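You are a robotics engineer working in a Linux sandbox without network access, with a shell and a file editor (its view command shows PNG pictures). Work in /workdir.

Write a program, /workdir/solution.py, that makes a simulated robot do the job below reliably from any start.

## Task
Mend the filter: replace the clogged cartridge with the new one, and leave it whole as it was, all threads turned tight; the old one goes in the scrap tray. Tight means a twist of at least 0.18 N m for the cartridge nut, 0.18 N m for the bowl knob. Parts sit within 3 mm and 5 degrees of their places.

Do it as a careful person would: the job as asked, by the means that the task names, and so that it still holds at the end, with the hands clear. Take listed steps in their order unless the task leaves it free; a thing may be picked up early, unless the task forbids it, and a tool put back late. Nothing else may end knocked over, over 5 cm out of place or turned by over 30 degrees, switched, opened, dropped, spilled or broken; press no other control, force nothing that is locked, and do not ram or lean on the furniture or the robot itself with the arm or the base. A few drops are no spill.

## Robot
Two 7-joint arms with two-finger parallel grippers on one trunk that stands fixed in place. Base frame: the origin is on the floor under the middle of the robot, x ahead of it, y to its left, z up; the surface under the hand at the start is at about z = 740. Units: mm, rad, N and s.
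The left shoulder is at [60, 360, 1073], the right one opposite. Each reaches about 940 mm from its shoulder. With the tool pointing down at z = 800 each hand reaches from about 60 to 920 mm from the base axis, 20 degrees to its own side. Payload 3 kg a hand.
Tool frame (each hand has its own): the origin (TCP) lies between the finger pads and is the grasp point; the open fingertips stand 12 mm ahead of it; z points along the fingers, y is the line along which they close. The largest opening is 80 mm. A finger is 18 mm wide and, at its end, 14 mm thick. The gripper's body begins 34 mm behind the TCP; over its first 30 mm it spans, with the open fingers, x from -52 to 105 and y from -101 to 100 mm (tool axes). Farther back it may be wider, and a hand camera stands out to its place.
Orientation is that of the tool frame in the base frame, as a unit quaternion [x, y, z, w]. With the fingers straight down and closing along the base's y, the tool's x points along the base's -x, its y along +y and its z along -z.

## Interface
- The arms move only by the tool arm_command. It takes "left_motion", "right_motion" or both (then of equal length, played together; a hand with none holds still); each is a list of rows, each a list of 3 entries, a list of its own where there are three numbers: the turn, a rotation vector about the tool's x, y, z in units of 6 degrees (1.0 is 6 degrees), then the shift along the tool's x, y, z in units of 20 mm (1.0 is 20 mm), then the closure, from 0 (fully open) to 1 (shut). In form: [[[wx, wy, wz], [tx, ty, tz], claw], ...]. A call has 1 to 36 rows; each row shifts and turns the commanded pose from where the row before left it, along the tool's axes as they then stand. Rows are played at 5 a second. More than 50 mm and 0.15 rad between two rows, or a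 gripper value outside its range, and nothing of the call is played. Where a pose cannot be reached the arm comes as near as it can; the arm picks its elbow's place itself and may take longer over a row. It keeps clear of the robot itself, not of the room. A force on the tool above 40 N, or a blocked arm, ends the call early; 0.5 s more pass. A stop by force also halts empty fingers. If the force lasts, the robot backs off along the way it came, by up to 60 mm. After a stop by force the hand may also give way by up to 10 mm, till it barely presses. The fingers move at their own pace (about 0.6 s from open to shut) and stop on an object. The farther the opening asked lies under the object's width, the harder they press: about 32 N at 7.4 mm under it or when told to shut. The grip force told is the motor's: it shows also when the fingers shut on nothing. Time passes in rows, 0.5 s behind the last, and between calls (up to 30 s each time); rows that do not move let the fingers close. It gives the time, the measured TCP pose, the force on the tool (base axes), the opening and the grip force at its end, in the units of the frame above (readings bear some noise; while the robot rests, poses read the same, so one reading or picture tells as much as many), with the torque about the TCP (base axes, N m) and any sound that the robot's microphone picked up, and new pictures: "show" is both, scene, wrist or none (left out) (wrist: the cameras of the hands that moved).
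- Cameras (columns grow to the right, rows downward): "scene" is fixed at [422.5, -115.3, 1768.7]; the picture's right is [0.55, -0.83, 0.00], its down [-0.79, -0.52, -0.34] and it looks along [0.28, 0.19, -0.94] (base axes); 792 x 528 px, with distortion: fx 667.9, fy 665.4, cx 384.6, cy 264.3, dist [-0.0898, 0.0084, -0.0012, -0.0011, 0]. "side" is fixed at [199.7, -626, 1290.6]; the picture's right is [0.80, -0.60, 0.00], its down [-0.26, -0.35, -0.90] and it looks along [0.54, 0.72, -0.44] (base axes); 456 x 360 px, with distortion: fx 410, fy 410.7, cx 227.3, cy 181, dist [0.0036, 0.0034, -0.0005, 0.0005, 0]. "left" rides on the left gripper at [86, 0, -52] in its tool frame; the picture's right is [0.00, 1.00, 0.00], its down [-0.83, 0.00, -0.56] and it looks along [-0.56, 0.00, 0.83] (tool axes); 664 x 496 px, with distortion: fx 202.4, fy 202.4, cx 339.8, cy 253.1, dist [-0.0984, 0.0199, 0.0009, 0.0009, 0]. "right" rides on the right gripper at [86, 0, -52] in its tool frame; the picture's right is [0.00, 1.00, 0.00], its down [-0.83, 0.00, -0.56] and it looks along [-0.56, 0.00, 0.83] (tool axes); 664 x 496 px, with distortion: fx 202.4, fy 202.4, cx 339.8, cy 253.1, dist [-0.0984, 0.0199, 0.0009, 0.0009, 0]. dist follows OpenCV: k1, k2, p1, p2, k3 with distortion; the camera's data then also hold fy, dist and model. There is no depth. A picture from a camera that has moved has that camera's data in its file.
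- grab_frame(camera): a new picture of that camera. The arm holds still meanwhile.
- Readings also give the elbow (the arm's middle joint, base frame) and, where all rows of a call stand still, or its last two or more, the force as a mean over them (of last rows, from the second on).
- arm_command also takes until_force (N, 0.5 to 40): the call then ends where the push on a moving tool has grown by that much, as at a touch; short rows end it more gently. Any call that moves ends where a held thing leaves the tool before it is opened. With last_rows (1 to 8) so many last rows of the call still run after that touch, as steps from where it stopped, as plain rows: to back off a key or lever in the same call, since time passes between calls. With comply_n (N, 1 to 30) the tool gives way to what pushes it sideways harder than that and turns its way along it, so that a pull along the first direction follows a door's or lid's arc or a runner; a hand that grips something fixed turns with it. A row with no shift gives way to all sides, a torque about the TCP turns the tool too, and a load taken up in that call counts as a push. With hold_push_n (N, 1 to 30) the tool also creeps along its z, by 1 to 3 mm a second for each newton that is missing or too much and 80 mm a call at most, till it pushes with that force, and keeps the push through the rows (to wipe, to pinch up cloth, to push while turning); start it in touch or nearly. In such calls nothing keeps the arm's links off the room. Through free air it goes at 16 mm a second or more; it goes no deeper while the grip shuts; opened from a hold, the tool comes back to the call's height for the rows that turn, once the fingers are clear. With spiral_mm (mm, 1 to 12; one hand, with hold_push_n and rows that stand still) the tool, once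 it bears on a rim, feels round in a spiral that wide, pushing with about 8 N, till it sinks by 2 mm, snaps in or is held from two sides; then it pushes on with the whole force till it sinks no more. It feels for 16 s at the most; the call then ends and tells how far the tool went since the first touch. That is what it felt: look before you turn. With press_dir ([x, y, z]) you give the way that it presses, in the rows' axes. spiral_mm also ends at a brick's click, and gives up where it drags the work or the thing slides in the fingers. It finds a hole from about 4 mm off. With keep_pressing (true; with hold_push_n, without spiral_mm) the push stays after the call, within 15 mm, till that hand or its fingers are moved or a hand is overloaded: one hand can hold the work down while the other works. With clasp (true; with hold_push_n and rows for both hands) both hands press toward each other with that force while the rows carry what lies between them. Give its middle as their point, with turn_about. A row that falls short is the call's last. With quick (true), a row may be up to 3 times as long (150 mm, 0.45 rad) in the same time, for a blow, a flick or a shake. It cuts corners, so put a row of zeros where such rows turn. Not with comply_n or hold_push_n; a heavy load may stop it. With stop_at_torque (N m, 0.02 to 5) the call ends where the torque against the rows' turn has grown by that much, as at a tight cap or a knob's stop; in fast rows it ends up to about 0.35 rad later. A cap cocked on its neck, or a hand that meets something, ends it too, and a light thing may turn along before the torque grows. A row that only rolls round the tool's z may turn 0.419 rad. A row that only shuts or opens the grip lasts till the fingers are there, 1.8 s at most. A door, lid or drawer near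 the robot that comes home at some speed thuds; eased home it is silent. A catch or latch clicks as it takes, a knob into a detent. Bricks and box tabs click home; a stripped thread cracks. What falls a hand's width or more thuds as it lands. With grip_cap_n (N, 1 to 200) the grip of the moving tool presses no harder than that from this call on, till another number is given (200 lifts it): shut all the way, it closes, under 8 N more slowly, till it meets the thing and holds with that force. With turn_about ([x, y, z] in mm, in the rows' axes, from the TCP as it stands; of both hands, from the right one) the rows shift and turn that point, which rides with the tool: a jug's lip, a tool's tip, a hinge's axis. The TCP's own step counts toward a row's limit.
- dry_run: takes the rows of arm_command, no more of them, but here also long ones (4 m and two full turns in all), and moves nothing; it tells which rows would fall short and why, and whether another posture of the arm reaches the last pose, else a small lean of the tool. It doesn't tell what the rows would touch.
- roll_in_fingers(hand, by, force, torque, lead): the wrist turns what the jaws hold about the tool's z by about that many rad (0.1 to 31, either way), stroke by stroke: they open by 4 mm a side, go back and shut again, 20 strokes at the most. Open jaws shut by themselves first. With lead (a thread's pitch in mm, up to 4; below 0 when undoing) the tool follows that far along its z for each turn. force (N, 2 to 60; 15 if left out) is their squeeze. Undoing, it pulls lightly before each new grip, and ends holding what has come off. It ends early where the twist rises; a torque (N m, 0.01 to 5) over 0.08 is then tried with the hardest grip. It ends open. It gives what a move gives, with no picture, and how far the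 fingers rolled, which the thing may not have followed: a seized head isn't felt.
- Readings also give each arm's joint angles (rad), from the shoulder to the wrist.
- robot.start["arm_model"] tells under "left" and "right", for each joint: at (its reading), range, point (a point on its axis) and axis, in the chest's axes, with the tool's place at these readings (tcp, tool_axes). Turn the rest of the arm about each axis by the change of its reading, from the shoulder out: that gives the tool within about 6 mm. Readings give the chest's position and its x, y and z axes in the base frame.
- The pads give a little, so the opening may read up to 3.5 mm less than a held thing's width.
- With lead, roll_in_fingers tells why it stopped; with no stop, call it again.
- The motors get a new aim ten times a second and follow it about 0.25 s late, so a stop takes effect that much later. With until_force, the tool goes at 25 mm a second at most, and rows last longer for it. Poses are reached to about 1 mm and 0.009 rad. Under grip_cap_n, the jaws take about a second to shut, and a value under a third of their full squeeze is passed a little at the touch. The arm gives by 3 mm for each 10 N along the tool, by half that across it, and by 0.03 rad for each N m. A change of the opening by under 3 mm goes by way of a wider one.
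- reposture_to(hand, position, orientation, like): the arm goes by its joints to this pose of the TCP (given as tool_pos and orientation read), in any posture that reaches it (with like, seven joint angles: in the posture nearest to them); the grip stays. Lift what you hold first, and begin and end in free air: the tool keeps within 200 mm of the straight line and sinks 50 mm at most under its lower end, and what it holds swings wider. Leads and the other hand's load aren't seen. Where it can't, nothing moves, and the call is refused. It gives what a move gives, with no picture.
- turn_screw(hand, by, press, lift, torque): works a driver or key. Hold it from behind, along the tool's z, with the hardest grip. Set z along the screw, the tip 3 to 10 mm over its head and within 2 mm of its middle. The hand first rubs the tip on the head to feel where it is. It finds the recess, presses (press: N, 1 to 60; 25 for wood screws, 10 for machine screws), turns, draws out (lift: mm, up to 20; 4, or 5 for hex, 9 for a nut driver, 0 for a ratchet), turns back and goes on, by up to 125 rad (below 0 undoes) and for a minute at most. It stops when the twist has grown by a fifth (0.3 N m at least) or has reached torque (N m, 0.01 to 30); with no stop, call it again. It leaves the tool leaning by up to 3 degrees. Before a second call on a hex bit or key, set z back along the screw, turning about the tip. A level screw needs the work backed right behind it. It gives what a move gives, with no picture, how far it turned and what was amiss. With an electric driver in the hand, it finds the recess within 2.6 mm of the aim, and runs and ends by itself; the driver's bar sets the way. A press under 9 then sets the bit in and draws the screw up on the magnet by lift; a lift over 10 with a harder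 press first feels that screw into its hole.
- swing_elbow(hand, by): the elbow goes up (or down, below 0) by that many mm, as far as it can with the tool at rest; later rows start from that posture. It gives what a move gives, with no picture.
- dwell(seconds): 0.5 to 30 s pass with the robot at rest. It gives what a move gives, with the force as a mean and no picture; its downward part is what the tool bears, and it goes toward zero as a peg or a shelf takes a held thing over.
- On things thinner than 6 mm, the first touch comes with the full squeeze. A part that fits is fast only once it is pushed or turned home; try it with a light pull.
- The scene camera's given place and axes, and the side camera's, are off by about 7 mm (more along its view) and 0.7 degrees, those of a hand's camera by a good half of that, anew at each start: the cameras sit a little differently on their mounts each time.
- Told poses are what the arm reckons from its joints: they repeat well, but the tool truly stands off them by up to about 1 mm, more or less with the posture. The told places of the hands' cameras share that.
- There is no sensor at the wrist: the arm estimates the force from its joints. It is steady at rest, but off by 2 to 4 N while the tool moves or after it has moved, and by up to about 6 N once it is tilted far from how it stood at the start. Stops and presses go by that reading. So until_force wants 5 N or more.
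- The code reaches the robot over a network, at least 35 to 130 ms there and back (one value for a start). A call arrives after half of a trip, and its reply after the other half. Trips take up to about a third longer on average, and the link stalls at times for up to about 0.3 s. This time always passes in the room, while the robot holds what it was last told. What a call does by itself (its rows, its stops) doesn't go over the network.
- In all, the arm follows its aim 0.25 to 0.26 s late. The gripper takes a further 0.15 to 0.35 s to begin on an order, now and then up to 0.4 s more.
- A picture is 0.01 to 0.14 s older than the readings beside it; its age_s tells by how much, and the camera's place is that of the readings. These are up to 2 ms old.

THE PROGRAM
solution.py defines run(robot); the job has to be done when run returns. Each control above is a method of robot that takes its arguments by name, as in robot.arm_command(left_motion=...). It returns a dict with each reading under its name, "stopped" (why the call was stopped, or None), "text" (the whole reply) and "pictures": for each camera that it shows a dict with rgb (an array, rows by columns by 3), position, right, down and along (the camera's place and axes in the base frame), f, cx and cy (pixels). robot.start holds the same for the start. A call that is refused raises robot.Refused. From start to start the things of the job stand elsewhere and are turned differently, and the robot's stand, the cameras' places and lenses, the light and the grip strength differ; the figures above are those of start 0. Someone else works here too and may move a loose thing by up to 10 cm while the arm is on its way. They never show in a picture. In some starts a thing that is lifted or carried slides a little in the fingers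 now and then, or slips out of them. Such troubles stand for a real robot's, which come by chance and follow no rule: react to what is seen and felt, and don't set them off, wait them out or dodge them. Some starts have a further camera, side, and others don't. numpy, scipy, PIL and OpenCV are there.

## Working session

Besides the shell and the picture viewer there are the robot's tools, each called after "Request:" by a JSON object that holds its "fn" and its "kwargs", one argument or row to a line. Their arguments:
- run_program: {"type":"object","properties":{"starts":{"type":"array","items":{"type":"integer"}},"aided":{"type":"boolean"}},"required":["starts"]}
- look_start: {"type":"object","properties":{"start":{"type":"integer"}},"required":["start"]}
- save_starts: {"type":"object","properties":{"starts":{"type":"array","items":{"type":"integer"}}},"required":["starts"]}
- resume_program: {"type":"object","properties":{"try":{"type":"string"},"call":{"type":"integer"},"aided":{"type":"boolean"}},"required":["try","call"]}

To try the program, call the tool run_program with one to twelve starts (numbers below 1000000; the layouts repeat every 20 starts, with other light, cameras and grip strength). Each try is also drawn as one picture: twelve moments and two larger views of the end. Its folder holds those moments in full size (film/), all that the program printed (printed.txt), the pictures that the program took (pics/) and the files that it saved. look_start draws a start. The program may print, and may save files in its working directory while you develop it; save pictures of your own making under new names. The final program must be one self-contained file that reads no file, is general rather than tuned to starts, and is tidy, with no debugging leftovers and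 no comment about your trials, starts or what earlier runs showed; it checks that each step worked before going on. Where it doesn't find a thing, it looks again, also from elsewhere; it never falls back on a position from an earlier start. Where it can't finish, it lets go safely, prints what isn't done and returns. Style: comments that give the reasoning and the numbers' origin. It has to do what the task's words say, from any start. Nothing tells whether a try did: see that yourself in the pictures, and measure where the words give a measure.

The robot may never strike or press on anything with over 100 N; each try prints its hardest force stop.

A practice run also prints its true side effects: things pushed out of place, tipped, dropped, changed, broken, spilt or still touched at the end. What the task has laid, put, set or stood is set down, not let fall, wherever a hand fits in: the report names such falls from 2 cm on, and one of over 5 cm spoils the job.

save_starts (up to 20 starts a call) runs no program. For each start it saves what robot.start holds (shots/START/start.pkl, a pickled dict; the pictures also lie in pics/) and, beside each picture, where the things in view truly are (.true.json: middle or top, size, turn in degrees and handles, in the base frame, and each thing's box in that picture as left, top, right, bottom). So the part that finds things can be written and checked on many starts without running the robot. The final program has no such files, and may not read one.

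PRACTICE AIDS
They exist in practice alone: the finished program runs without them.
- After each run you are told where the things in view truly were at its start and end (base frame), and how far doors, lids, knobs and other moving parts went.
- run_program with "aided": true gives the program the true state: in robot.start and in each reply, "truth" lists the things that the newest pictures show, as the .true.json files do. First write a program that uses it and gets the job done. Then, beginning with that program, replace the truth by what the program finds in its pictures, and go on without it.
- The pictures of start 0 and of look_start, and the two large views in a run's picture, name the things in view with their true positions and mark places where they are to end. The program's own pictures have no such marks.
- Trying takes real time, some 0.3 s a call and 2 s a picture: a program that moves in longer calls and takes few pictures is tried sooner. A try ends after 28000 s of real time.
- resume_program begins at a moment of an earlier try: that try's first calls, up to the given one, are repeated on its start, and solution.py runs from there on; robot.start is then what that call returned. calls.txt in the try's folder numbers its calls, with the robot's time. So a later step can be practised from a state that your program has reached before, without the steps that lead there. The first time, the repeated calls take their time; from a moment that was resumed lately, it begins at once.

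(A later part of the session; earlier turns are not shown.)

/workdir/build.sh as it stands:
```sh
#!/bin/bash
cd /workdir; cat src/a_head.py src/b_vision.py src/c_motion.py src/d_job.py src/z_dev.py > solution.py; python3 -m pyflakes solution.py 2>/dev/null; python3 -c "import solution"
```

```bash
cd /workdir && cat src/c_motion.py src/z_dev.py
```

```text
# ---------------------------------------------------------------------- moving

OPEN = 80.0      # the largest opening
PALM = 34.0      # how far behind the TCP the gripper's body begins
TOUCH = 7.0      # the least push that stands out from the arm's force estimate
BRISK = 30.0     # mm a row, over all things
SLOW = 12.0      # among them: a stop by force then stays near 60 N


def facing(yaw, lean):
    """Tool axes: fingers down, leant so that the camera rises, and turned by yaw."""
    return Rotation.from_euler("ZY", [yaw, lean]).as_matrix() @ np.diag([-1.0, 1.0, -1.0])


def gap_for(part):
    """The opening with which the fingers pass a part."""
    return min(OPEN, part.width + 26)


class Hand:
    """One arm.  Its poses are (position, yaw, lean), with yaw counted through full turns."""

    def __init__(self, robot, side):
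        self.robot, self.side = robot, side
        self.sign = 1 if side == "left" else -1
        self.shoulder = np.array([60.0, 360.0 * self.sign])
        self.mount = np.zeros(6)      # the camera's mounting error
        self.gap = OPEN
        self.part = None              # what the fingers hold,
        self.offset = np.zeros(3)     # its foot in the tool's axes,
        self.slant = 0.0              # and the lean at which it is upright
        self.note(robot.start)

    def bearing(self, place):
        return math.atan2(place[1] - self.shoulder[1], place[0] - self.shoulder[0])

    def stances(self, place, leans):
        """The pairs of yaw and lean, out of some leans, that suit the arm at a place."""
        if apart(place, self.shoulder) > 860:
            return []
        bearing = self.bearing(place)
        if self.side == "left":
            # A wall stands beside this arm.  The elbow keeps off it as long as
            # the hand stays upright and turns little.
            return [(yaw, 0) for yaw in np.arange(-1.0, 1.05, 0.1)]
        # A hand that leans outward straightens the wrist, which may then flip, and
        # one that leans to the right lowers the forearm's bulge; so it leans left.
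        # An upright one turns as far as the last joint does.
        stances = []
        for lean in leans:
            if lean:
                pointing = np.arange(0.85, 1.9 if abs(lean) > 0.5 else 3.5, 0.1)
                yaws = bearing + pointing - (math.pi if lean > 0 else 0)
            else:
                low, high = self.robot.start["arm_model"]["right"]["range"][6]
                yaws = bearing - np.arange(low + 0.15, high - 0.1, 0.1)
            stances += [(yaw, lean) for yaw in yaws]
        return stances

    def note(self, reply, aim=None):
        """Take in a reply; aim is the pose that its rows led to, if all were played."""
        self.position = np.array(reply[self.side + "_tool_pos"], float)
        self.axes = Rotation.from_quat(reply[self.side + "_orientation"]).as_matrix()
        self.opening = reply[self.side + "_opening"]
        self.twist = reply[self.side + "_moment"][2]
        # Rows count from the commanded pose, which is not told.  The arm sticks
        # within 1 mm of it, so the mean of aim and reading is the best guess.
        self.aim, self.aim_axes = self.position, self.axes
        if aim is not None:
            self.aim = (self.position + aim[0]) / 2
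            self.aim_axes = Rotation.from_matrix([self.axes, aim[1]]).mean().as_matrix()
        wound = self.bearing(self.position) + self.sign * reply[self.side + "_joint angles"][6]
        self.yaw = wound + math.remainder(
            math.atan2(-self.aim_axes[0, 1], self.aim_axes[1, 1]) - wound, math.tau)
        self.lean = math.atan2(self.aim_axes[2, 0], -self.aim_axes[2, 2])
        if self.part and self.opening < self.part.width - 8:
            part, self.part = self.part, None
            raise Trouble(f"the {part.name} has slipped out of the fingers")

    @property
    def foot(self):
        """Of the held part."""
        return self.position + self.axes @ self.offset

    def rows(self, poses, step, swing):
        """Rows that lead through the poses, each with the aim at its end."""
        position, axes, yaw, lean = self.aim, self.aim_axes, self.yaw, self.lean
        for pose in poses:
            count = math.ceil(max(np.linalg.norm(pose[0] - position) / step,
                                  math.hypot(pose[1] - yaw, pose[2] - lean) / swing, 1))
            roll = Rotation.from_matrix(facing(yaw, lean).T @ axes).as_rotvec()
            shift = (pose[0] - position) / count
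            for share in np.arange(1, count + 1) / count:
                after = facing(yaw + share * (pose[1] - yaw), lean + share * (pose[2] - lean)) \
                    @ turn((1 - share) * roll)
                spin = Rotation.from_matrix(axes.T @ after).as_rotvec()
                row = [(spin / math.radians(6)).tolist(), (shift @ axes / 20).tolist(), 1 - self.gap / OPEN]
                position, axes = position + shift, after
                yield row, (position, axes)
            yaw, lean = pose[1:]

    def play(self, steps, **options):
        """Play rows; True if they were stopped."""
        for first in range(0, len(steps), 36):
            rows, aims = zip(*steps[first:first + 36])
            reply = self.robot.arm_command(**{self.side + "_motion": list(rows)}, **options)
            short = "out of reach" in reply["text"]
            followed = not (short or reply["stopped"] or "hold_push_n" in options)
            self.note(reply, aims[-1] if followed else None)
            if short and not reply["stopped"]:
                raise Trouble(f"the {self.side} hand cannot reach {np.round(aims[-1][0])}")
            if reply["stopped"]:
                return True
        return False

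    def still(self, count, **options):
        row = [[0, 0, 0], [0, 0, 0], 1 - self.gap / OPEN]
        return self.play([(row, (self.aim, self.aim_axes))] * count, **options)

    def go(self, *poses, step=BRISK):
        """Through free air."""
        if self.play(list(self.rows(poses, step, 0.13))):
            raise Trouble(f"the {self.side} hand was stopped on its way")

    def feel(self, pose, step=3, spare=0):
        """Slowly down toward a pose; True if the hand touched something first.

        The force estimate can feign a touch, whereas a true one comes again at
        once.  So the hand tries again, unless it is within spare of the pose."""
        before = math.inf
        while self.play(list(self.rows([pose], step, 0.05)), until_force=TOUCH):
            if self.position[2] > before - 1.5 or self.position[2] < pose[0][2] + spare:
                return True
            before = self.position[2]
        return False

    def pull(self, height):
        """Lift gently; True if something holds the hand back."""
        steps = self.rows([(self.aim + height * UP, self.yaw, self.lean)], 2.5, 0.05)
        return self.play(list(steps), until_force=2 * TOUCH)

    def rise(self, z, step=SLOW):
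        if self.position[2] < z - 1:
            self.go((at(self.aim, z), self.yaw, self.lean), step=step)

    def square_up(self, place):
        """By the joints to a place before the shoulder, with the elbow in line over it.

        Rows would leave the shoulder's joints wound against each other, and the
        elbow would then swing out to the side as the hand draws back."""
        self.note(self.robot.reposture_to(hand=self.side, position=place.tolist(), orientation=[0, 1, 0, 0],
                                          like=[0, -0.3, 0, 2.4, 0, 1, 0]))

    def reaches(self, *poses):
        rows = [row for row, _ in self.rows(poses, 150, 0.4)]
        return "fall short" not in self.robot.dry_run(**{self.side + "_motion": rows})["text"]

    def open(self, part):
        self.part, self.gap = None, gap_for(part)
        self.still(1)

    def shut(self, part):
        """Close the fingers, and check by their opening that the part is between them."""
        # 12 mm under the width gives the full squeeze, and fingers that lose
        # the part cannot then clamp the stud.
        self.gap = part.width - 12
        self.still(1)
        if not part.width - 3.5 < self.opening < 2 * max(part.drums)[0] + 3.5:      # the pads' give
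            raise Trouble(f"the fingers closed to {self.opening} mm, not on the {part.name}")

    def roll(self, **options):
        """Turn a thread: how far the fingers rolled, and why they stopped."""
        reply = self.robot.roll_in_fingers(hand=self.side, **options)
        self.note(reply)
        why = reply["stopped"] or ""
        self.gap = self.opening - 12 if "still held" in why else self.opening
        return float(re.search(r"fingers rolled: (\S+)", reply["text"]).group(1)), why

    def look(self):
        return View(self.robot.grab_frame(camera=self.side)["pictures"][self.side], self.mount)


@cache
def hand_points(gap):
    """Points all over the hand, 12 mm apart at most (tool axes)."""
    def box(*spans):
        ticks = [np.linspace(a, b, math.ceil(abs(b - a) / 12) + 1) for a, b in spans]
        return np.stack(np.meshgrid(*ticks), -1).reshape(-1, 3)

    fingers = [box((-9, 9), (side * gap / 2, side * (gap / 2 + thick)), span)
               for side in (-1, 1) for thick, span in ((14, (-10, 12)), (28, (-PALM, -14)))]
    body = box((-25, 25), (-103, 103), (-103, -PALM))
    pod = box((-52, -25), (-28, 28), (-80, -PALM))
    camera = box((25, 105), (-20, 20), (-100, -PALM))
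    wrist = [points[np.hypot(*points[:, :2].T) <= radius + 5]
             for radius, z in ((48, -103), (48, -120), (88, -135), (88, -160), (130, -207))
             for points in [box((-radius, radius), (-radius, radius), (z, z))]]
    return np.concatenate([*fingers, body, pod, camera, *wrist])


def headroom(lean):
    """How low over a surface the TCP can come at a lean."""
    return 2 - (hand_points(0) @ facing(0, lean)[2]).min()



# ================================================================= DEV ONLY
import time as _time, traceback as _tb
np.set_printoptions(precision=2, suppress=True, linewidth=200)
def log(*a):
    print("   ##", *[round(float(x), 2) if isinstance(x, (float, np.floating)) else x for x in a])

class _Spy:
    def __init__(s, robot):
        s._r = robot; s.start = robot.start; s.Refused = robot.Refused; s._seen = {}; s._n = 0
        s._truth(robot.start, None)
    def _truth(s, o, tcp):
        out = []
        for t in o.get("truth") or []:
            if "centre" not in t: continue
            key = (tuple(t["centre"]), t.get("tilt"), t.get("yaw"))
            if s._seen.get(t["name"]) != key:
                s._seen[t["name"]] = key
                rel = "" if tcp is None or np.linalg.norm(np.array(t["centre"]) - tcp) > 70 else " rel " + str(np.round(np.array(t["centre"]) - tcp, 1).tolist())
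                out.append(f"{t['name']} {t['centre']} yaw {t.get('yaw')} tilt {t.get('tilt')}{rel}")
        if out: print("        T:", " ; ".join(out))
    def __getattr__(s, name):
        f = getattr(s._r, name)
        def call(**k):
            o = f(**k); s._n += 1
            side = k.get("hand") or ("left" if "left_motion" in k else "right")
            opts = {a: (len(b) if a.endswith("motion") else round(b, 2) if isinstance(b, float) else b) for a, b in k.items() if a != "press_dir"}
            ex = " | ".join(l for l in o["text"].split("\n") if not l.startswith(("left_", "right_", "chest", "clock", "truth", "left joints", "right joints")))
            ex = ex.replace("; the commanded pose now lies on the row's line, as far along as the tool got", "").replace("the force on the tool changed by as much as was asked", "TOUCH")
            tcp = None
            if side + "_tool_pos" in o:
                g = lambda q: o[side + "_" + q]
                tcp = np.array(g("tool_pos")); R = Rotation.from_quat(g("orientation")).as_matrix()
                print(f"{s._n} [{o['clock']}] {name[:4]} {list(opts.values())} {side[0]} p", g("tool_pos"), "yl %.2f %.3f" % (math.atan2(-R[0, 1], R[1, 1]), math.atan2(R[2, 0], -R[2, 2])),
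                      "F", g("wrist_force"), "Mz", g("moment")[2], "op", g("opening"), g("grasp_force"), "q", np.round(g("joint angles")[4:], 1).tolist(), "el", np.round(g("elbow")).astype(int).tolist(), ex[:300])
            elif name == "dry_run":
                pass
            else:
                print(s._n, name, list(k.values()))
            s._truth(o, tcp)
            return o
        return call

import builtins as _b
_said = []
def print(*a):
    if a and isinstance(a[0], str) and a[0].startswith(("Trouble", "Done", "Giving", "CRASH")): _said.append(" ".join(map(str, a))[-300:].replace("Trouble: ", "").replace("the ", "").replace(" has slipped out of fingers", " slip") if not a[0].startswith("Done") else "DONE")
    _b.print(*a)
_run = run
def run(robot):
    t = _time.process_time()
    try:
        _run(_Spy(robot))
    except Exception:
        print("CRASH", _tb.format_exc())
    print(" " * 3000, "cpu", round(_time.process_time() - t), "|", " | ".join(_said)[-1400:])
```

```bash
cd /workdir && sed -n 1,420p src/d_job.py
```

```text
# --------------------------------------------------------------------- the job

OVER = KNOB.seat + KNOB.height + 10      # what is higher clears all that stands on the bench
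PALM_CLEAR = STUD_TIP - PALM + 1.8       # lowest TCP of an upright hand over the stud
TIGHT = 0.18                             # from the task
FIRM = 0.33                              # aimed at, as the wrist's twist reads 0.07 N m off
LEANS = (0, -0.35, 0.35, 0.7)            # to choose from where room is short
REST = np.array([360.0, 320.0, BENCH + 300])      # of the left hand; the right one's is opposite
TRIES = 8


class Job:
    def __init__(self, robot):
        self.robot = robot
        self.left, self.right = Hand(robot, "left"), Hand(robot, "right")
        self.stud = None        # its place
        self.rim = None         # the tray's corners
        self.feet = {}          # where each part last stood or lay
        self.fallen = {}        # the axis of each part that lies
        self.bare = None        # plan of the distance to the nearest thing or edge
        self.room = None        # plan of the distance to the leaflet and the walls
        self.bench = None       # plan of where a part can stand

    @property
    def tray(self):
        return self.rim.mean(0)

    # ---- looking

    def survey(self):
        """Find the filter, the tray and the new cartridge; failing that, look from elsewhere."""
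        views = [View(self.robot.start["pictures"][name]) for name in ("left", "right", "scene")]
        for shift in (None, (120, -120, 0), (160, 20, 0)):
            for hand in (self.left, self.right):
                self.rest(hand)
                if shift:
                    hand.go(((REST + shift) * [1, hand.sign, 1], 0, 0))
            scene = View(self.robot.grab_frame(camera="scene")["pictures"]["scene"])
            views += [self.left.look(), self.right.look(), scene]
            self.stud = find_filter(views)
            self.rim = next((rim for rim in map(find_tray, views[::-1]) if rim is not None), None)
            if self.stud is None or self.rim is None:
                continue
            new, score = max((find_upright(view, NEW, distances(self.stud) > 70) for view in views[-3:]),
                             key=lambda item: item[1])
            if score > NEW.sure:
                break
        else:
            raise Trouble("the filter, the tray and the new cartridge were not all found")
        self.feet = {NEW: new}
        self.bare = depth_in(bare_bench(views))
        # What covers the bench more widely than the tray does is the leaflet or a wall.
        self.room = depth_in(depth_in(self.bare < 10) < 100) - 90
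        self.bench = (self.bare > 12) | (distances(new) < 45)

    def measure_filter(self, hand):
        """Find how a hand's camera sits; the right one also finds the stud to a millimetre."""
        grip = KNOB.seat + KNOB.hold
        for side in hand.bearing(self.stud) - np.array([1.5, 1.0, 0.5]):
            yaws, leeway = ((side + math.pi, side), 15) if hand is self.right else ((0,), 0.5)
            self.travel(hand, (at(self.stud, grip + 100), 0, 0))
            views = [hand.look()]
            _, self.stud, _ = calibrate(views, self.stud, leeway)
            for yaw, z in [(yaw, grip + 30) for yaw in yaws] + [(0, grip + 5)]:
                hand.go((at(self.stud, grip + 30), yaw, 0), (at(self.stud, z), yaw, 0))
                views.append(hand.look())
            hand.mount, self.stud, agreed = calibrate(views, self.stud, leeway)
            if agreed:
                log("stud", hand.side, self.stud, hand.mount)
                return self.feet.update({part: at(self.stud, part.seat) for part in (OLD, NUT, BOWL, KNOB)})
        raise Trouble(f"the {hand.side} hand's views of the filter do not agree")

    def on_stud(self, part):
        return apart(self.feet[part], self.stud) < 8 and part not in self.fallen

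    def in_tray(self, part):
        middle = self.feet[part] + part.height / 2 * self.fallen.get(part, UP)
        return cv2.pointPolygonTest(self.rim.astype(np.float32), middle[:2].tolist(), False) > 0

    def seen_on_stud(self, view, part):
        """The part's best fit along the stud, from its seat to its thread's start: foot, score."""
        return match(view, part, at(self.stud, part.seat + part.thread / 2), part.thread / 2 + 4, UP[None])

    def height_on_stud(self, part):
        """Look whether the part is on the stud, and how far over its seat."""
        foot, score = self.seen_on_stud(self.right.look(), part)
        log("on stud", part.name, foot[2] - part.seat, score)
        if score < part.sure:
            raise Trouble(f"the {part.name} is not on the stud")
        return foot[2] - part.seat

    def unclaimed(self, part):
        """The bench's cells that neither the filter, the tray nor another part takes up."""
        cells = self.bench & ~within(self.rim, 12) & (distances(self.stud) > (88 if part is NUT else 60))
        for other, foot in self.feet.items():
            if other is not part:
                cells &= distances(foot) > other.radius + 10
        return cells

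    def track_tray(self, view):
        """Follow the tray in a picture; a held knob would look as red and as large."""
        rim = find_tray(view)
        log("tray", rim is not None and rim.mean(0), self.tray)
        if rim is not None:
            self.rim = rim

    def track(self, view):
        """Follow the loose parts in a picture, as someone else may move them."""
        for part, last in self.feet.items():
            if not (self.on_stud(part) or self.in_tray(part) or part in (self.left.part, self.right.part)):
                foot, score = find_upright(view, part, self.unclaimed(part) & (distances(last) < 130))
                if score > 0.65 and apart(foot, last) > 5:
                    log("moved", part.name, foot, last, score)
                    self.feet[part] = foot

    def look_at(self, place, part=None):
        """A picture from over a place, or from as near as an arm comes; close up for a part there."""
        if part:
            tcp = place + (part.height + 40) * UP
            for hand in (self.right, self.left):
                with suppress(OutOfReach):
                    self.hover(hand, part, tcp, self.stance(hand, part, tcp, LEANS))
                    return hand.look()
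        right = apart(place, REST) > 220 and (place[1] < 0 or apart(place, self.right.shoulder) < 880)
        hand = self.right if right else self.left
        # The camera sees farther ahead than behind, so the hand stays a little short.
        reach = np.clip(apart(place, hand.shoulder) - 40, 330, 720)
        self.travel(hand, (at(hand.shoulder, OVER + 70) + reach * level(hand.bearing(place)), 0, 0))
        return hand.look()

    def spot(self, view, part, region):
        """How a picture shows a part in a region of the plan: its foot and tilt, or None."""
        found = [(*self.seen_on_stud(view, part), UPRIGHT)]
        if part is BOWL:
            # With the stud's tip in its shoulder and its rim against the cartridge,
            # it hangs at 0.49 rad, and its axis meets the stud's 39 mm over the head.
            found.append(match_tipped(view, part, at(self.stud, part.seat + 39), 15, 0.49, 3))
        if part.thread:      # small enough to stand beside the stud
            beside = (distances(self.stud) > 10) & (distances(self.stud) < 30)
            found.append((*find_upright(view, part, beside, part.seat), UPRIGHT))
        floors = [(BENCH, self.unclaimed(part))] + [(TRAY_FLOOR, within(self.rim, -25))] * (part is OLD)
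        for floor, cells in floors:
            found += [(*find_upright(view, part, cells & region, floor), UPRIGHT),
                      find_fallen(view, part, cells & region, floor)]
        log("spot", part.name, *[(f is not None and np.round(f).tolist(), round(float(s), 2), round(math.degrees(math.acos(np.clip(t[2, 2], -1, 1))))) for f, s, t in found])
        # The many tilts give a chance fit more scope, so they start with a handicap.
        foot, score, tilt = max(found, key=lambda item: item[1] + 0.05 * (item[2] is UPRIGHT))
        return (foot, tilt) if score > part.sure else None

    def search(self, part):
        """Find a part anew: from over its last place, then from all round the filter."""
        others = [self.stud + shift for shift in ((-150, -150), (-150, 150), (40, 150), (40, -150))]
        untried = True
        for place in [self.feet[part]] + others + [self.tray]:
            view = self.look_at(place)
            self.track(view)
            if apart(place, self.tray) < 200:
                self.track_tray(view)
            if glimpse := self.spot(view, part, untried & (distances(place) < 400)):
                foot = glimpse[0]
                untried &= distances(foot) > 30
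                if pose := self.spot(self.look_at(foot, part), part, distances(foot) < 120):
                    self.feet[part], tilt = pose
                    self.fallen.pop(part, None)
                    if tilt is not UPRIGHT:
                        self.fallen[part] = tilt[:, 2]
                    return
        raise Trouble(f"the {part.name} is nowhere to be seen")

    def confirm(self, view, part, reach):
        """Check that a loose part still stands about where it did; gives how far off it is."""
        last = self.feet[part]
        foot, score = match_by_sight(view, part, last, reach)
        log("confirm", part.name, foot, foot - last, score)
        if score < part.sure:
            raise Trouble(f"the {part.name} is not where it stood")
        # From far above, the knob and the nut look the same either way up.
        close = view.eye[2] < foot[2] + part.height + 120
        if close and find_fallen(view, part, distances(foot) < 25, last[2])[1] > score + 0.03:
            raise Trouble(f"the {part.name} has fallen over")
        self.feet[part] = foot
        return apart(foot, last)

    def check_hold(self, hand):
        """Look whether the held part has slid, and allow for it; gives its tilt and the picture."""
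        part, view = hand.part, hand.look()
        ways = np.array([level(hand.yaw), UP])      # the pads leave it no other
        fits = []
        for pitch in (-0.3, -0.2, -0.12, -0.06, -0.03, 0, 0.03, 0.06, 0.12, 0.2, 0.3):
            tilt = turn(pitch * hand.axes[:, 1])
            foot, score = match(view, part, hand.position + tilt @ hand.axes @ hand.offset, 16, ways, tilt)
            fits.append((score - 0.3 * abs(pitch), pitch, foot))
        score, pitch, foot = max(fits, key=lambda fit: fit[0])
        # One camera tells depth to 3 mm only, so a part in the same line of sight has not slid.
        sight = view.sight(hand.foot + part.height * UP)
        same = best_match(view, part, hand.foot + lattice(0.6, 0.3, 5 * sight[0], *sight[1:]))[1]
        log("hold", part.name, "same", same, "fit", score, pitch, foot - hand.foot, foot)
        if same > 0.88 * score:
            return 0.0, view
        hand.offset = (foot - hand.position) @ hand.axes
        return pitch, view

    # ---- finding room

    def columns(self, part, tcp):
        """What a hand that grips a part has to keep off, as rows of x, y, radius and top."""
        things = [(*self.stud, 8, STUD_TIP), (*self.stud, 58, NEW.seat), (*self.stud, 85, NEW.seat - 2)]
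        things += [(*foot[:2], other.radius, foot[2] + other.height) for other, foot in self.feet.items()
                   if other is not part]
        walls = [(*place, 6, TRAY_RIM) for a, b in zip(self.rim, np.roll(self.rim, 1, 0))
                 for place in np.linspace(a, b, 14)]
        return np.array([thing for thing in things if apart(thing, tcp) > thing[2]] + walls)

    def clearance(self, part, pose):
        """How near a hand that is open for a part comes to other things."""
        x, y, z = (pose[0] + hand_points(gap_for(part)) @ facing(*pose[1:]).T).T
        # The leaflet leans back by 1 in 2, and the bench's front edge is no wall.
        gap = read(self.room, np.maximum(x - 0.45 * (z - BENCH), self.stud[0] - 150), y).min()
        for column_x, column_y, radius, top in self.columns(part, pose[0]):
            gap = min(gap, np.maximum(np.hypot(x - column_x, y - column_y) - radius, z - top).min())
        return gap

    def choose(self, hand, part, tcp, costs):
        """Of some stances with their costs, the best that has room and is within reach."""
        self.rest(self.left if hand is self.right else self.right)
        ranked = []
        for (yaw, lean), cost in costs.items():
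            gap = self.clearance(part, (tcp, yaw, lean))
            if gap > 2:
                ranked.append((cost + abs(yaw - hand.yaw) / 20 + max(15 - gap, 0) / 5, yaw, lean))
        high = at(tcp, OVER + part.hold)
        start = at(hand.aim, max(hand.aim[2], high[2])), hand.yaw, hand.lean
        for cost, yaw, lean in sorted(ranked):
            # The third pose overdoes the grip's, so that the joints keep some play.
            if hand.reaches(start, (high, yaw, lean), (tcp - 10 * UP, yaw - 0.08, 1.1 * lean),
                            (tcp, yaw + 0.08, lean)):
                log("stance", hand.side, part.name, yaw, lean, cost, self.clearance(part, (tcp, yaw, lean)))
                return yaw, lean
        log("no stance", hand.side, part.name, tcp, len(costs), len(ranked))
        raise OutOfReach(f"the {hand.side} hand has no room or reach for the {part.name}")

    def stance(self, hand, part, tcp, leans):
        """The best yaw, with one of some leans, for a grip whose heading is free."""
        across = hand.bearing(tcp) + 0.5 - math.pi      # plus the lean: the wrist is then well bent
        return self.choose(hand, part, tcp, {
            (yaw, lean): abs(yaw - (across + lean if lean > 0.5 else 0)) + 4 * abs(lean)
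            for yaw, lean in hand.stances(tcp, leans)})

    def free_spots(self, hand):
        """Places on the bench for the held part, best first: near the filter, with room round them."""
        part = hand.part
        # The margins leave room for a hand even if the part is then moved by 100 mm.
        room = [self.bare - part.radius - 45, distances(self.stud) - 195, self.stud[0] - PLAN_X,
                depth_in(~within(self.rim, 0)) - 65 - part.radius, distances(REST) - 220,
                (760 if part.lean else 680) - distances(self.right.shoulder),
                distances(self.right.shoulder) - 330]
        if hand is self.left:
            room += [740 - distances(hand.shoulder), distances(REST * [1, -1, 1]) - 330]
        for other, foot in self.feet.items():
            if other is not part and not self.on_stud(other):
                # The bowl stands higher than the palm of a hand that takes the nut or a cartridge.
                pair = {part, other}
                need = 190 if pair in ({BOWL, NUT}, {BOWL, NEW}) else 130 if NEW in pair else 100
                room.append(distances(foot) - need)
        cost = distances(self.stud + [0, 60 * hand.sign]) + 20 * np.maximum(-np.min(room, 0), 0)
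        for _ in range(8):
            spot = np.array([PLAN_X.flat[cost.argmin()], PLAN_Y.flat[cost.argmin()], BENCH])
            cost[distances(spot) < 50] = np.inf
            # The right hand has to take it from there in the grip for the stud.
            if any(self.clearance(part, (spot + part.hold * UP, *stance)) > 10
                   for stance in self.right.stances(spot, [part.lean])):
                yield spot

    # ---- handling

    def travel(self, hand, pose):
        """Up, across and down to a pose, with the other hand out of the way."""
        self.rest(self.left if hand is self.right else self.right)
        if apart(hand.position, pose[0]) > 15 or abs(hand.yaw - pose[1]) + abs(hand.lean - pose[2]) > 0.1:
            clear = OVER + max(hand.position[2] - hand.foot[2] if hand.part else 0, 16)
            hand.rise(clear)
            hand.go((at(pose[0], max(clear, pose[0][2])), *pose[1:]))
        hand.go(pose, step=SLOW)

    def rest(self, hand):
        """Draw a hand back to before its shoulder."""
        place = REST * [1, hand.sign, 1]
        if apart(hand.position, place) > 20:
            hand.rise(OVER + 70)      # a move by the joints may sink by 50 mm
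            hand.square_up(place + [140, 0, 0])
            hand.go((place, 0, 0))

    def hover(self, hand, part, tcp, stance):
        """Bring the hand, open for a part, to a place."""
        hand.gap = gap_for(part)
        self.travel(hand, (tcp, *stance))

    def over(self, part, height=22):
        """A place over a standing part; at 22 mm the fingertips pass it by 10."""
        return self.feet[part] + (part.height + height) * UP

    def carrying(self, hand, foot, stance):
        """The pose that puts the held part's foot at a place."""
        return (foot - facing(*stance) @ hand.offset, *stance)

    def reach_down(self, hand, part, stance, tcp=None):
        """Bring the open fingers from above to either side of a part."""
        if tcp is None:
            tcp = self.feet[part] + part.hold * UP
        if self.on_stud(part) and not part.lean:
            tcp[2] = max(tcp[2], PALM_CLEAR)
        if hand.position[2] < tcp[2] + 7 or not hand.feel((tcp + 4 * UP, *stance), step=5):
            hand.feel((tcp, *stance), step=1.5, spare=3)
        if hand.position[2] > tcp[2] + 3:
            raise Trouble(f"the fingers met something on the way to the {part.name}")

    def lift(self, hand, part, lean):
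        """Shut the fingers on an upright part, see where it is in them, and lift it over all."""
        hand.shut(part)
        seen, score = match(hand.look(), part, at(hand.position, self.feet[part][2]), 5)
        log("grip", part.name, seen, seen - self.feet[part], score)
        hand.part, hand.offset, hand.slant = part, (seen - hand.position) @ hand.axes, lean
        if hand.pull(10):
            hand.open(part)
            raise Trouble(f"the {part.name} is stuck")
        hand.rise(hand.position[2] + OVER - hand.foot[2])
        self.track(self.check_hold(hand)[1])

    def pick_up(self, hand, part, leans):
        """Take a loose part that stands upright."""
        stance = self.stance(hand, part, self.feet[part] + part.hold * UP, leans)
        self.hover(hand, part, at(self.feet[part], OVER + 20), stance)
        view = hand.look()
        self.confirm(view, part, 14)
        self.track(view)
        stance = self.stance(hand, part, self.feet[part] + part.hold * UP, leans)
        for _ in range(4):
            self.hover(hand, part, self.over(part), stance)
            if self.confirm(hand.look(), part, 10) < 1.5:
                self.reach_down(hand, part, stance)
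                return self.lift(hand, part, stance[1])
        raise Trouble(f"the {part.name} does not keep still")

    def lower(self, hand, foot, stance):
        """Lower the held part till it bears, at most to 10 mm under a place."""
        return hand.feel(self.carrying(hand, foot - 10 * UP, stance), spare=12.5)

    def let_go(self, hand, foot):
        part = hand.part
        hand.open(part)
        self.feet[part] = foot
        hand.rise(self.over(part)[2])

    def set_down(self, hand, spot):
        """Stand the held part on the bench or in the tray."""
        part = hand.part
        stance = self.stance(hand, part, spot + part.hold * UP, [hand.slant])
        self.travel(hand, self.carrying(hand, spot + 40 * UP, stance))
        self.check_hold(hand)
        if not self.lower(hand, spot, stance):
            raise Trouble(f"the {part.name} finds nothing to stand on")
        self.let_go(hand, at(hand.foot, spot[2]))
        self.confirm(hand.look(), part, 8)

    def put_aside(self, hand, put=None):
        """Set the held part down on the first free spot that the hand can reach."""
        for spot in self.free_spots(hand):
            with suppress(OutOfReach):
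                return (put or self.set_down)(hand, spot)
        raise Trouble(f"there is no room to put the {hand.part.name} down")

    def tip_down(self, hand, spot):
        """Let go of a part that is held askew, as low over the bench as the hand can come."""
        part, tcp = hand.part, at(spot, BENCH + headroom(hand.slant))
        stance = self.stance(hand, part, tcp, [hand.slant])
        self.travel(hand, (at(spot, BENCH + part.height + 30), *stance))
        hand.feel((tcp, *stance))
        self.let_go(hand, spot)

    def stand_up(self, part):
        """Turn a fallen part upright, or as far that way as the hand can lean over the bench."""
        hand, axis = self.right, self.fallen[part]
        tilt, heading = math.acos(np.clip(axis[2], -1, 1)), math.atan2(axis[1], axis[0])
        hold = part.height / 2 if part in (NEW, OLD) else part.hold      # an end may touch the tray
        tcp = self.feet[part] + hold * axis
        tcp[2] = max(tcp[2], BENCH + headroom(0.7))
        # The pads close across its axis.  More lean raises a top that points
        # to the camera's side, less lean one that points away from it.
        costs, slants = {}, {}
        for yaw, lean in hand.stances(tcp, LEANS):
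            along = math.cos(yaw - heading) if tilt < 3 else -1
            if part in (NEW, OLD):      # either end will do for its top
                along = -abs(along)
            askew = lean - math.copysign(tilt, along)
            if abs(along) > 0.98 and part.extent(askew, hold) < PALM:
                slants[yaw, lean] = slant = np.clip(askew, -0.4, 1.0)
                costs[yaw, lean] = 50 * (1 - abs(along)) - 4 * abs(slant - lean) + abs(slant)
        stance = self.choose(hand, part, tcp, costs)
        self.hover(hand, part, tcp + (part.radius + 25) * UP, stance)
        self.reach_down(hand, part, stance, tcp)
        hand.shut(part)
        hand.part, hand.slant = part, slants[stance]
        hand.offset = -hold * UP @ facing(0, hand.slant)
        del self.fallen[part]
        hand.rise(OVER + part.hold)
        self.put_aside(hand, self.tip_down)
        self.search(part)

    def bring_near(self, part):
        """Move a part, with either hand and in any grip, to where the right hand has room for it."""
        for hand in (self.right, self.left):
            with suppress(OutOfReach):
                self.pick_up(hand, part, LEANS)
                return self.put_aside(hand)
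        raise Trouble(f"neither hand has room or reach for the {part.name}")

    def unscrew(self, hand, part):
        """Undo a thread, two turns at a time, and end with the fingers at the free part."""
        risen = self.feet[part][2] - part.seat
```

```bash
cd /workdir && sed -n 420,600p src/d_job.py; ./build.sh; ls runs | sed 's/.*_start//' | sort -n | uniq | tr '\n' ' '
```

```text
        risen = self.feet[part][2] - part.seat
        for _ in range(8):
            rolled, why = hand.roll(by=-2 * math.tau, force=30, torque=0.7, lead=-PITCH)
            if "still held" in why:
                self.feet[part] = at(self.stud, hand.position[2] - part.hold)
                return
            risen -= rolled / math.tau * PITCH
            self.feet[part] = at(self.stud, part.seat + min(risen, part.thread))
            self.reach_down(hand, part, (hand.yaw, 0))
            # The wrist's light pull does not always tell that the part is free.
            if risen > part.thread + PITCH:
                return
        raise Trouble(f"the {part.name} does not come off its thread")

    def lift_off(self, hand, part):
        """Take the topmost part off the stud."""
        stance = self.stance(hand, part, self.feet[part] + part.hold * UP, [part.lean])
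        self.hover(hand, part, self.over(part), stance)
        self.feet[part] = at(self.stud, part.seat + np.clip(self.height_on_stud(part), 0, part.thread))
        self.reach_down(hand, part, stance)
        if part.thread:
            self.unscrew(hand, part)
        self.lift(hand, part, part.lean)

    def take(self, part):
        """Get a part into the right hand, from wherever it is, in the grip for the stud."""
        for _ in range(TRIES):
            if self.on_stud(part):
                return self.lift_off(self.right, part)
            if part in self.fallen:
                self.stand_up(part)
                continue
            with suppress(OutOfReach):
                return self.pick_up(self.right, part, [part.lean])
            self.bring_near(part)
        raise Trouble(f"the {part.name} cannot be gripped")

    def slip_on(self, hand):
        """Lower the held part over the stud, on to its seat or the start of its thread."""
        part = hand.part
        home = at(self.stud, part.seat + part.thread)
        stance = self.stance(hand, part, home + part.hold * UP, [hand.slant])
        for _ in range(3):
            self.travel(hand, self.carrying(hand, at(home, STUD_TIP + 15), stance))
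            if abs(self.check_hold(hand)[0]) > 0.1:
                raise Trouble(f"the {part.name} has tilted in the fingers")
            hand.go(self.carrying(hand, at(home, STUD_TIP + 10), stance))
            self.lower(hand, home, stance)
            if hand.foot[2] > home[2] + 2:
                hand.still(2, hold_push_n=8, spiral_mm=4, press_dir=(-UP @ hand.axes).tolist())
                self.lower(hand, at(hand.foot, home[2]), stance)
            self.check_hold(hand)
            if hand.foot[2] < home[2] + 2.5:
                return self.let_go(hand, home)
            hand.rise(hand.position[2] + STUD_TIP + 15 - hand.foot[2], step=8)
        raise Trouble(f"the {part.name} does not go down over the stud")

    def run_down(self, hand, part):
        """Screw a part down its thread; True if it is then seen on its seat."""
        left = part.thread
        for _ in range(8):      # enough for twice the thread, as the fingers may slip
            # The hand follows the thread, so it starts high enough to end over the stud's tip.
            stretch = np.clip(left, PITCH, 2.5 * PITCH)
            tcp = at(self.stud, max(part.seat + left + part.hold, PALM_CLEAR + stretch))
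            self.reach_down(hand, part, (hand.yaw, 0), tcp)
            rolled, why = hand.roll(by=stretch / PITCH * math.tau, force=25, torque=0.3, lead=PITCH)
            left = max(left - rolled / math.tau * PITCH, 0)
            if "twist" in why or "too hard" in why:
                break
        log("turns", part.name, left, _, why)
        self.feet[part] = at(self.stud, part.seat + left)
        self.hover(hand, part, self.over(part), (hand.bearing(self.stud), 0))
        return self.height_on_stud(part) < 2

    def tighten(self, hand, part):
        """Turn a seated part on till it is firm; gives the twist that it bore."""
        self.feet[part] = at(self.stud, part.seat)
        stance = hand.bearing(self.stud), 0
        self.hover(hand, part, self.over(part), stance)
        self.reach_down(hand, part, stance)

        def step():
            """The twist reads true only at rest, so the hand turns by steps."""
            hand.go((hand.aim, hand.yaw - 0.04, 0))
            return hand.twist

        slack = np.mean([step() for _ in range(6)])
        hand.shut(part)
        twists = [0.0, 0.0]
        # The flats slip by every 0.5 rad, so a longer turn would bring no more.
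        while len(twists) < 18 and np.mean(twists[-2:]) < FIRM:
            twists.append(step() - slack)
        log("twists", part.name, slack, np.round(twists, 2))
        hand.open(part)
        hand.rise(self.over(part)[2])
        return np.convolve(twists, [0.5, 0.5]).max()

    # ---- the steps

    def take_off(self, part):
        self.take(part)
        self.put_aside(self.right)

    def scrap(self, part):
        if self.in_tray(part):
            return
        hand = self.right
        self.take(part)
        # From 100 mm short of the tray, the camera sees all of it past the cartridge.
        yaw, lean = self.stance(hand, part, at(self.tray, TRAY_FLOOR + part.hold), [hand.slant])
        self.travel(hand, (at(self.tray, OVER + part.hold) + 100 * level(yaw), yaw, lean))
        self.track_tray(hand.look())
        self.set_down(hand, at(self.tray, TRAY_FLOOR))
        self.track_tray(self.look_at(self.tray))
        if not self.in_tray(part):
            raise Trouble(f"the {part.name} stands beside the tray")

    def put_on(self, part):
        hand = self.right
        if self.on_stud(part):
            stance = self.stance(hand, part, self.feet[part] + part.hold * UP, [part.lean])
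            self.hover(hand, part, self.over(part), stance)
        else:
            self.take(part)
            self.slip_on(hand)
        if self.height_on_stud(part) > part.thread + 2.5 or part.thread and not self.run_down(hand, part):
            self.lift_off(hand, part)
            raise Trouble(f"the {part.name} did not go down to its seat")
        if part.thread and not any(self.tighten(hand, part) > TIGHT + 0.07 for _ in range(3)):
            raise Trouble(f"the {part.name} does not get tight")

    def empty_hands(self, part):
        for hand in (self.left, self.right):
            if hand.part:
                self.put_aside(hand)
            elif hand.gap < gap_for(part):
                hand.open(part)
        self.rest(self.left)

    def persist(self, step, part):
        """Do a step; after a failure, see where the part now is and go on from there."""
        for attempt in range(TRIES):
            try:
                if attempt:
                    self.empty_hands(part)
                    self.search(part)
                return step(part)
            except (Trouble, self.robot.Refused) as trouble:
                print("Trouble:", trouble)
        raise Trouble(f"{TRIES} tries with the {part.name} have failed")

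    def withdraw(self):
        """Lower whatever is still held till it bears, let go, and draw the hands back."""
        for hand in (self.left, self.right):
            with suppress(Trouble, self.robot.Refused):
                if hand.part:
                    self.put_aside(hand)
            with suppress(Trouble, self.robot.Refused):
                if hand.part:
                    self.lower(hand, at(hand.foot, BENCH), (hand.yaw, hand.lean))
            with suppress(Trouble, self.robot.Refused):
                hand.open(NEW)
                self.rest(hand)


def run(robot):
    job = Job(robot)
    steps = [(job.take_off, KNOB), (job.take_off, BOWL), (job.take_off, NUT), (job.scrap, OLD),
             (job.put_on, NEW), (job.put_on, NUT), (job.put_on, BOWL), (job.put_on, KNOB)]
    try:
        job.survey()
        job.measure_filter(job.right)
        job.measure_filter(job.left)
        while steps:
            job.persist(*steps[0])
            del steps[0]
        print("Done: the new cartridge is in, the filter is closed and tight, the old one is in the tray.")
    except (Trouble, robot.Refused) as trouble:
        print(f"Giving up: {trouble}.  Not done:",
              ", ".join(f"{step.__name__.replace('_', ' ')} the {part.name}" for step, part in steps))
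    job.withdraw()
0 1 2 3 4 5 6 7 8 9 10 11 12 13 14 15 16 17 18 19 33 108 109 110 111 112 113 114 115 116 117 118 119 120 121 122 123 124 125 126 127 130 
```

```bash
cd /workdir && ./build.sh && ls runs | tail -3 && wc -l solution.py
```

```text
020_start33
021_start33
022_start33
1301 solution.py
```

Request:
{"fn": "run_program", "kwargs": {
  "starts": [140,146,149,150,153,157,159,148,151,152,154,155],
  "aided": false
}}

```text
start 140: the program ran to its end; ended at 1208 s after 332 calls; force stops 0; side effects: none; picture: runs/023_start140/film.png
truly, at the start (base frame, mm): new cartridge middle [702.0, 300.0, 766.0], turned 88.0 degrees; filter bowl middle [700.0, 20.0, 818.0], turned -90.0 degrees; cartridge nut middle [700.0, 20.0, 830.0], turned -90.0 degrees; bowl knob middle [700.0, 20.0, 879.0], turned -90.0 degrees; clogged cartridge middle [700.0, 20.0, 796.0], turned -90.0 degrees; scrap tray top [705.0, -260.0, 744.0], turned -90.0 degrees; scrap tray middle [705.0, -260.0, 757.0], turned -90.0 degrees
truly, at the end (base frame, mm): new cartridge middle [700.0, 21.0, 796.0], turned 89.0 degrees; filter bowl middle [700.0, 20.0, 818.0], turned -76.0 degrees; cartridge nut middle [700.0, 20.0, 830.0], turned -145.0 degrees; bowl knob middle [700.0, 20.0, 879.0], turned -131.0 degrees; clogged cartridge middle [706.0, -259.0, 770.0], turned -111.0 degrees; scrap tray top [705.0, -260.0, 744.0], turned -90.0 degrees
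                                                                                                                                                                                                                                                                                                                                                                                                                                                                                                                                                                                                                                                                                                                                                                                                                                                                                                                                                                                                                                                                                                                                                                                                                                                                                                                                                                                                                                                                                                                                                                                                                                                                                                                                                                                                                                                                                                                                                                                                                                                                                                                                                                                                                                                                                                                                                                                                                                                                                                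                                                                   cpu 40 | filter bowl slip | DONE

start 146: the program ran to its end; ended at 1262 s after 331 calls; force stops 0; side effects: none; picture: runs/023_start146/film.png
truly, at the start (base frame, mm): new cartridge middle [820.0, 230.0, 766.0], turned -99.0 degrees; filter bowl middle [750.0, 20.0, 818.0], turned -90.0 degrees; cartridge nut middle [750.0, 20.0, 830.0], turned -90.0 degrees; bowl knob middle [750.0, 20.0, 879.0], turned -90.0 degrees; clogged cartridge middle [750.0, 20.0, 796.0], turned -90.0 degrees; scrap tray top [755.0, -260.0, 744.0], turned -90.0 degrees; scrap tray middle [755.0, -260.0, 757.0], turned -90.0 degrees
truly, at the end (base frame, mm): new cartridge middle [750.0, 21.0, 796.0], turned -103.0 degrees; filter bowl middle [749.0, 21.0, 818.0], turned -89.0 degrees; cartridge nut middle [750.0, 20.0, 830.0], turned -114.0 degrees; bowl knob middle [750.0, 20.0, 879.0], turned -113.0 degrees; clogged cartridge middle [756.0, -257.0, 770.0], turned -111.0 degrees; scrap tray top [755.0, -260.0, 744.0], turned -90.0 degrees
                                                                                                                                                                                                                                                                                                                                                                                                                                                                                                                                                                                                                                                                                                                                                                                                                                                                                                                                                                                                                                                                                                                                                                                                                                                                                             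                                                                                                                                                                                                                                                                                                                                                                                                                                                                                                                                                                                                                                                                                                                                                                                                                                                                                                                                                                                                                                                                                                                                                                                                                                                                                         cpu 50 | DONE

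start 149: the program ran to its end; ended at 1172 s after 293 calls; force stops 0; side effects: none; picture: runs/023_start149/film.png
truly, at the start (base frame, mm): new cartridge middle [515.0, 290.0, 766.0], turned -89.0 degrees; filter bowl middle [550.0, 70.0, 818.0], turned -90.0 degrees; cartridge nut middle [550.0, 70.0, 830.0], turned -90.0 degrees; bowl knob middle [550.0, 70.0, 879.0], turned -90.0 degrees; clogged cartridge middle [550.0, 70.0, 796.0], turned -90.0 degrees; scrap tray top [555.0, -210.0, 744.0], turned -90.0 degrees; scrap tray middle [555.0, -210.0, 757.0], turned -90.0 degrees; filter leaflet middle [804.0, -9.0, 873.0], turned -97.0 degrees
truly, at the end (base frame, mm): new cartridge middle [550.0, 71.0, 796.0], turned -115.0 degrees; filter bowl middle [551.0, 70.0, 818.0], turned -90.0 degrees; cartridge nut middle [550.0, 70.0, 830.0], turned -126.0 degrees; bowl knob middle [550.0, 70.0, 879.0], turned -127.0 degrees; clogged cartridge middle [556.0, -211.0, 770.0], turned -114.0 degrees; scrap tray top [555.0, -210.0, 744.0], turned -90.0 degrees; scrap tray middle [555.0, -210.0, 757.0], turned -90.0 degrees
                                                                                                                                                                                                                                                                                                                                                                                                                                                                                                                                                                                                                                                                                                                                                                                                                                                                                                                                                                                                                                                                                                                                                                                                                                                                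                                                                                                                                                                                                                                                                                                                                                                                                                                                                                                                                                                                                                                                                                                                                                                                                                                                                                                                                                                                                                                                                                                                                                                                                                                                                                                                      cpu 34 | DONE

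start 150: the program ran to its end; ended at 1264 s after 331 calls; force stops 0; side effects: none; picture: runs/023_start150/film.png
truly, at the start (base frame, mm): new cartridge middle [595.0, 359.0, 766.0], turned 100.0 degrees; filter bowl middle [650.0, 20.0, 818.0], turned -90.0 degrees; cartridge nut middle [650.0, 20.0, 830.0], turned -90.0 degrees; bowl knob middle [650.0, 20.0, 879.0], turned -90.0 degrees; clogged cartridge middle [650.0, 20.0, 796.0], turned -90.0 degrees; scrap tray top [655.0, -260.0, 744.0], turned -90.0 degrees; scrap tray middle [655.0, -260.0, 757.0], turned -90.0 degrees
truly, at the end (base frame, mm): new cartridge middle [651.0, 20.0, 796.0], turned 71.0 degrees; filter bowl middle [650.0, 21.0, 818.0], turned -89.0 degrees; cartridge nut middle [650.0, 20.0, 830.0], turned 78.0 degrees; bowl knob middle [650.0, 20.0, 879.0], turned -116.0 degrees; clogged cartridge middle [655.0, -258.0, 770.0], turned -113.0 degrees; scrap tray top [655.0, -260.0, 744.0], turned -90.0 degrees; scrap tray middle [655.0, -260.0, 757.0], turned -90.0 degrees
                                                                                                                                                                                                                                                                                                                                                                                                                                                                                                                                                                                                                                                                                                                                                                                                                                                                                                                                                                                                                                                                                                                                                                                                                                                                                                                                      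                                                                                                                                                                                                                                                                                                                                                                                                                                                                                                                                                                                                                                                                                                                                                                                                                                                                                                                                                                                                                                                                                                                                                                                                                                                cpu 39 | DONE

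start 153: the program ran to its end; ended at 1180 s after 324 calls; force stops 0; side effects: none; picture: runs/023_start153/film.png
truly, at the start (base frame, mm): new cartridge middle [462.0, -32.0, 766.0], turned 83.0 degrees; filter bowl middle [550.0, -80.0, 818.0], turned -90.0 degrees; cartridge nut middle [550.0, -80.0, 830.0], turned -90.0 degrees; bowl knob middle [550.0, -80.0, 879.0], turned -90.0 degrees; clogged cartridge middle [550.0, -80.0, 796.0], turned -90.0 degrees; scrap tray top [555.0, -360.0, 744.0], turned -90.0 degrees; scrap tray middle [555.0, -360.0, 757.0], turned -90.0 degrees; filter leaflet middle [844.0, -55.0, 873.0], turned -91.0 degrees
truly, at the end (base frame, mm): new cartridge middle [550.0, -79.0, 796.0], turned 96.0 degrees; filter bowl middle [550.0, -80.0, 818.0], turned -90.0 degrees; cartridge nut middle [550.0, -80.0, 830.0], turned -93.0 degrees; bowl knob middle [550.0, -80.0, 879.0], turned -126.0 degrees; clogged cartridge middle [554.0, -359.0, 770.0], turned -120.0 degrees; scrap tray top [555.0, -360.0, 744.0], turned -90.0 degrees; scrap tray middle [555.0, -360.0, 757.0], turned -90.0 degrees
                                                                                                                                                                                                                                                                                                                                                                                                                                                                                                                                                                                                                                                                                                                                                                                                                                                                                                                                                                                                                                                                                                                                                                                                                                                           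                                                                                                                                                                                                                                                                                                                                                                                                                                                                                                                                                                                                                                                                                                                                                                                                                                                                                                                                                                                                                                                                                                                                                                                                                                                                                         cpu 49 | bowl knob is not where it stood | DONE

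start 157: the program ran to its end; ended at 1379 s after 392 calls; force stops 0; side effects: none; picture: runs/023_start157/film.png
truly, at the start (base frame, mm): new cartridge middle [738.0, 132.0, 766.0], turned 106.0 degrees; filter bowl middle [700.0, 20.0, 818.0], turned -90.0 degrees; cartridge nut middle [700.0, 20.0, 830.0], turned -90.0 degrees; bowl knob middle [700.0, 20.0, 879.0], turned -90.0 degrees; clogged cartridge middle [700.0, 20.0, 796.0], turned -90.0 degrees; scrap tray top [705.0, -260.0, 744.0], turned -90.0 degrees; scrap tray middle [705.0, -260.0, 757.0], turned -90.0 degrees
truly, at the end (base frame, mm): new cartridge middle [700.0, 21.0, 796.0], turned -133.0 degrees; filter bowl middle [701.0, 20.0, 818.0], turned -90.0 degrees; cartridge nut middle [700.0, 20.0, 830.0], turned -124.0 degrees; bowl knob middle [700.0, 20.0, 879.0], turned -121.0 degrees; clogged cartridge middle [704.0, -258.0, 770.0], turned -111.0 degrees; scrap tray top [705.0, -260.0, 744.0], turned -90.0 degrees
                                                                                                                                                                                                                                                                                                                                                                                                                                                                                                                                                                                                                                                                                                                                                                                                                                                                                                                                                                                                                                                                                                                                                                                                                                                                                                                                                                                                  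                                                                                                                                                                                                                                                                                                                                                                                                                                                                                                                                                                                                                                                                                                                                                                                                                                                                                                                                                                                                                                                                                                                                                               cpu 50 | new cartridge slip | DONE

start 159: the program ran to its end; ended at 514 s after 247 calls; force stops 0; side effects: none; picture: runs/023_start159/film.png
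truly, at the start (base frame, mm): new cartridge middle [756.0, 216.0, 766.0], turned -157.0 degrees; filter bowl middle [700.0, 20.0, 818.0], turned -90.0 degrees; cartridge nut middle [700.0, 20.0, 830.0], turned -90.0 degrees; bowl knob middle [700.0, 20.0, 879.0], turned -90.0 degrees; clogged cartridge middle [700.0, 20.0, 796.0], turned -90.0 degrees; scrap tray top [705.0, -260.0, 744.0], turned -90.0 degrees; scrap tray middle [705.0, -260.0, 757.0], turned -90.0 degrees
truly, at the end (base frame, mm): new cartridge middle [756.0, 216.0, 766.0], turned -157.0 degrees; filter bowl middle [201.0, -52.0, 88.0], turned 164.0 degrees; cartridge nut middle [700.0, 20.0, 830.0], turned -90.0 degrees; bowl knob middle [585.0, -138.0, 753.0], turned -96.0 degrees; clogged cartridge middle [700.0, 20.0, 796.0], turned -90.0 degrees; scrap tray top [705.0, -260.0, 744.0], turned -90.0 degrees
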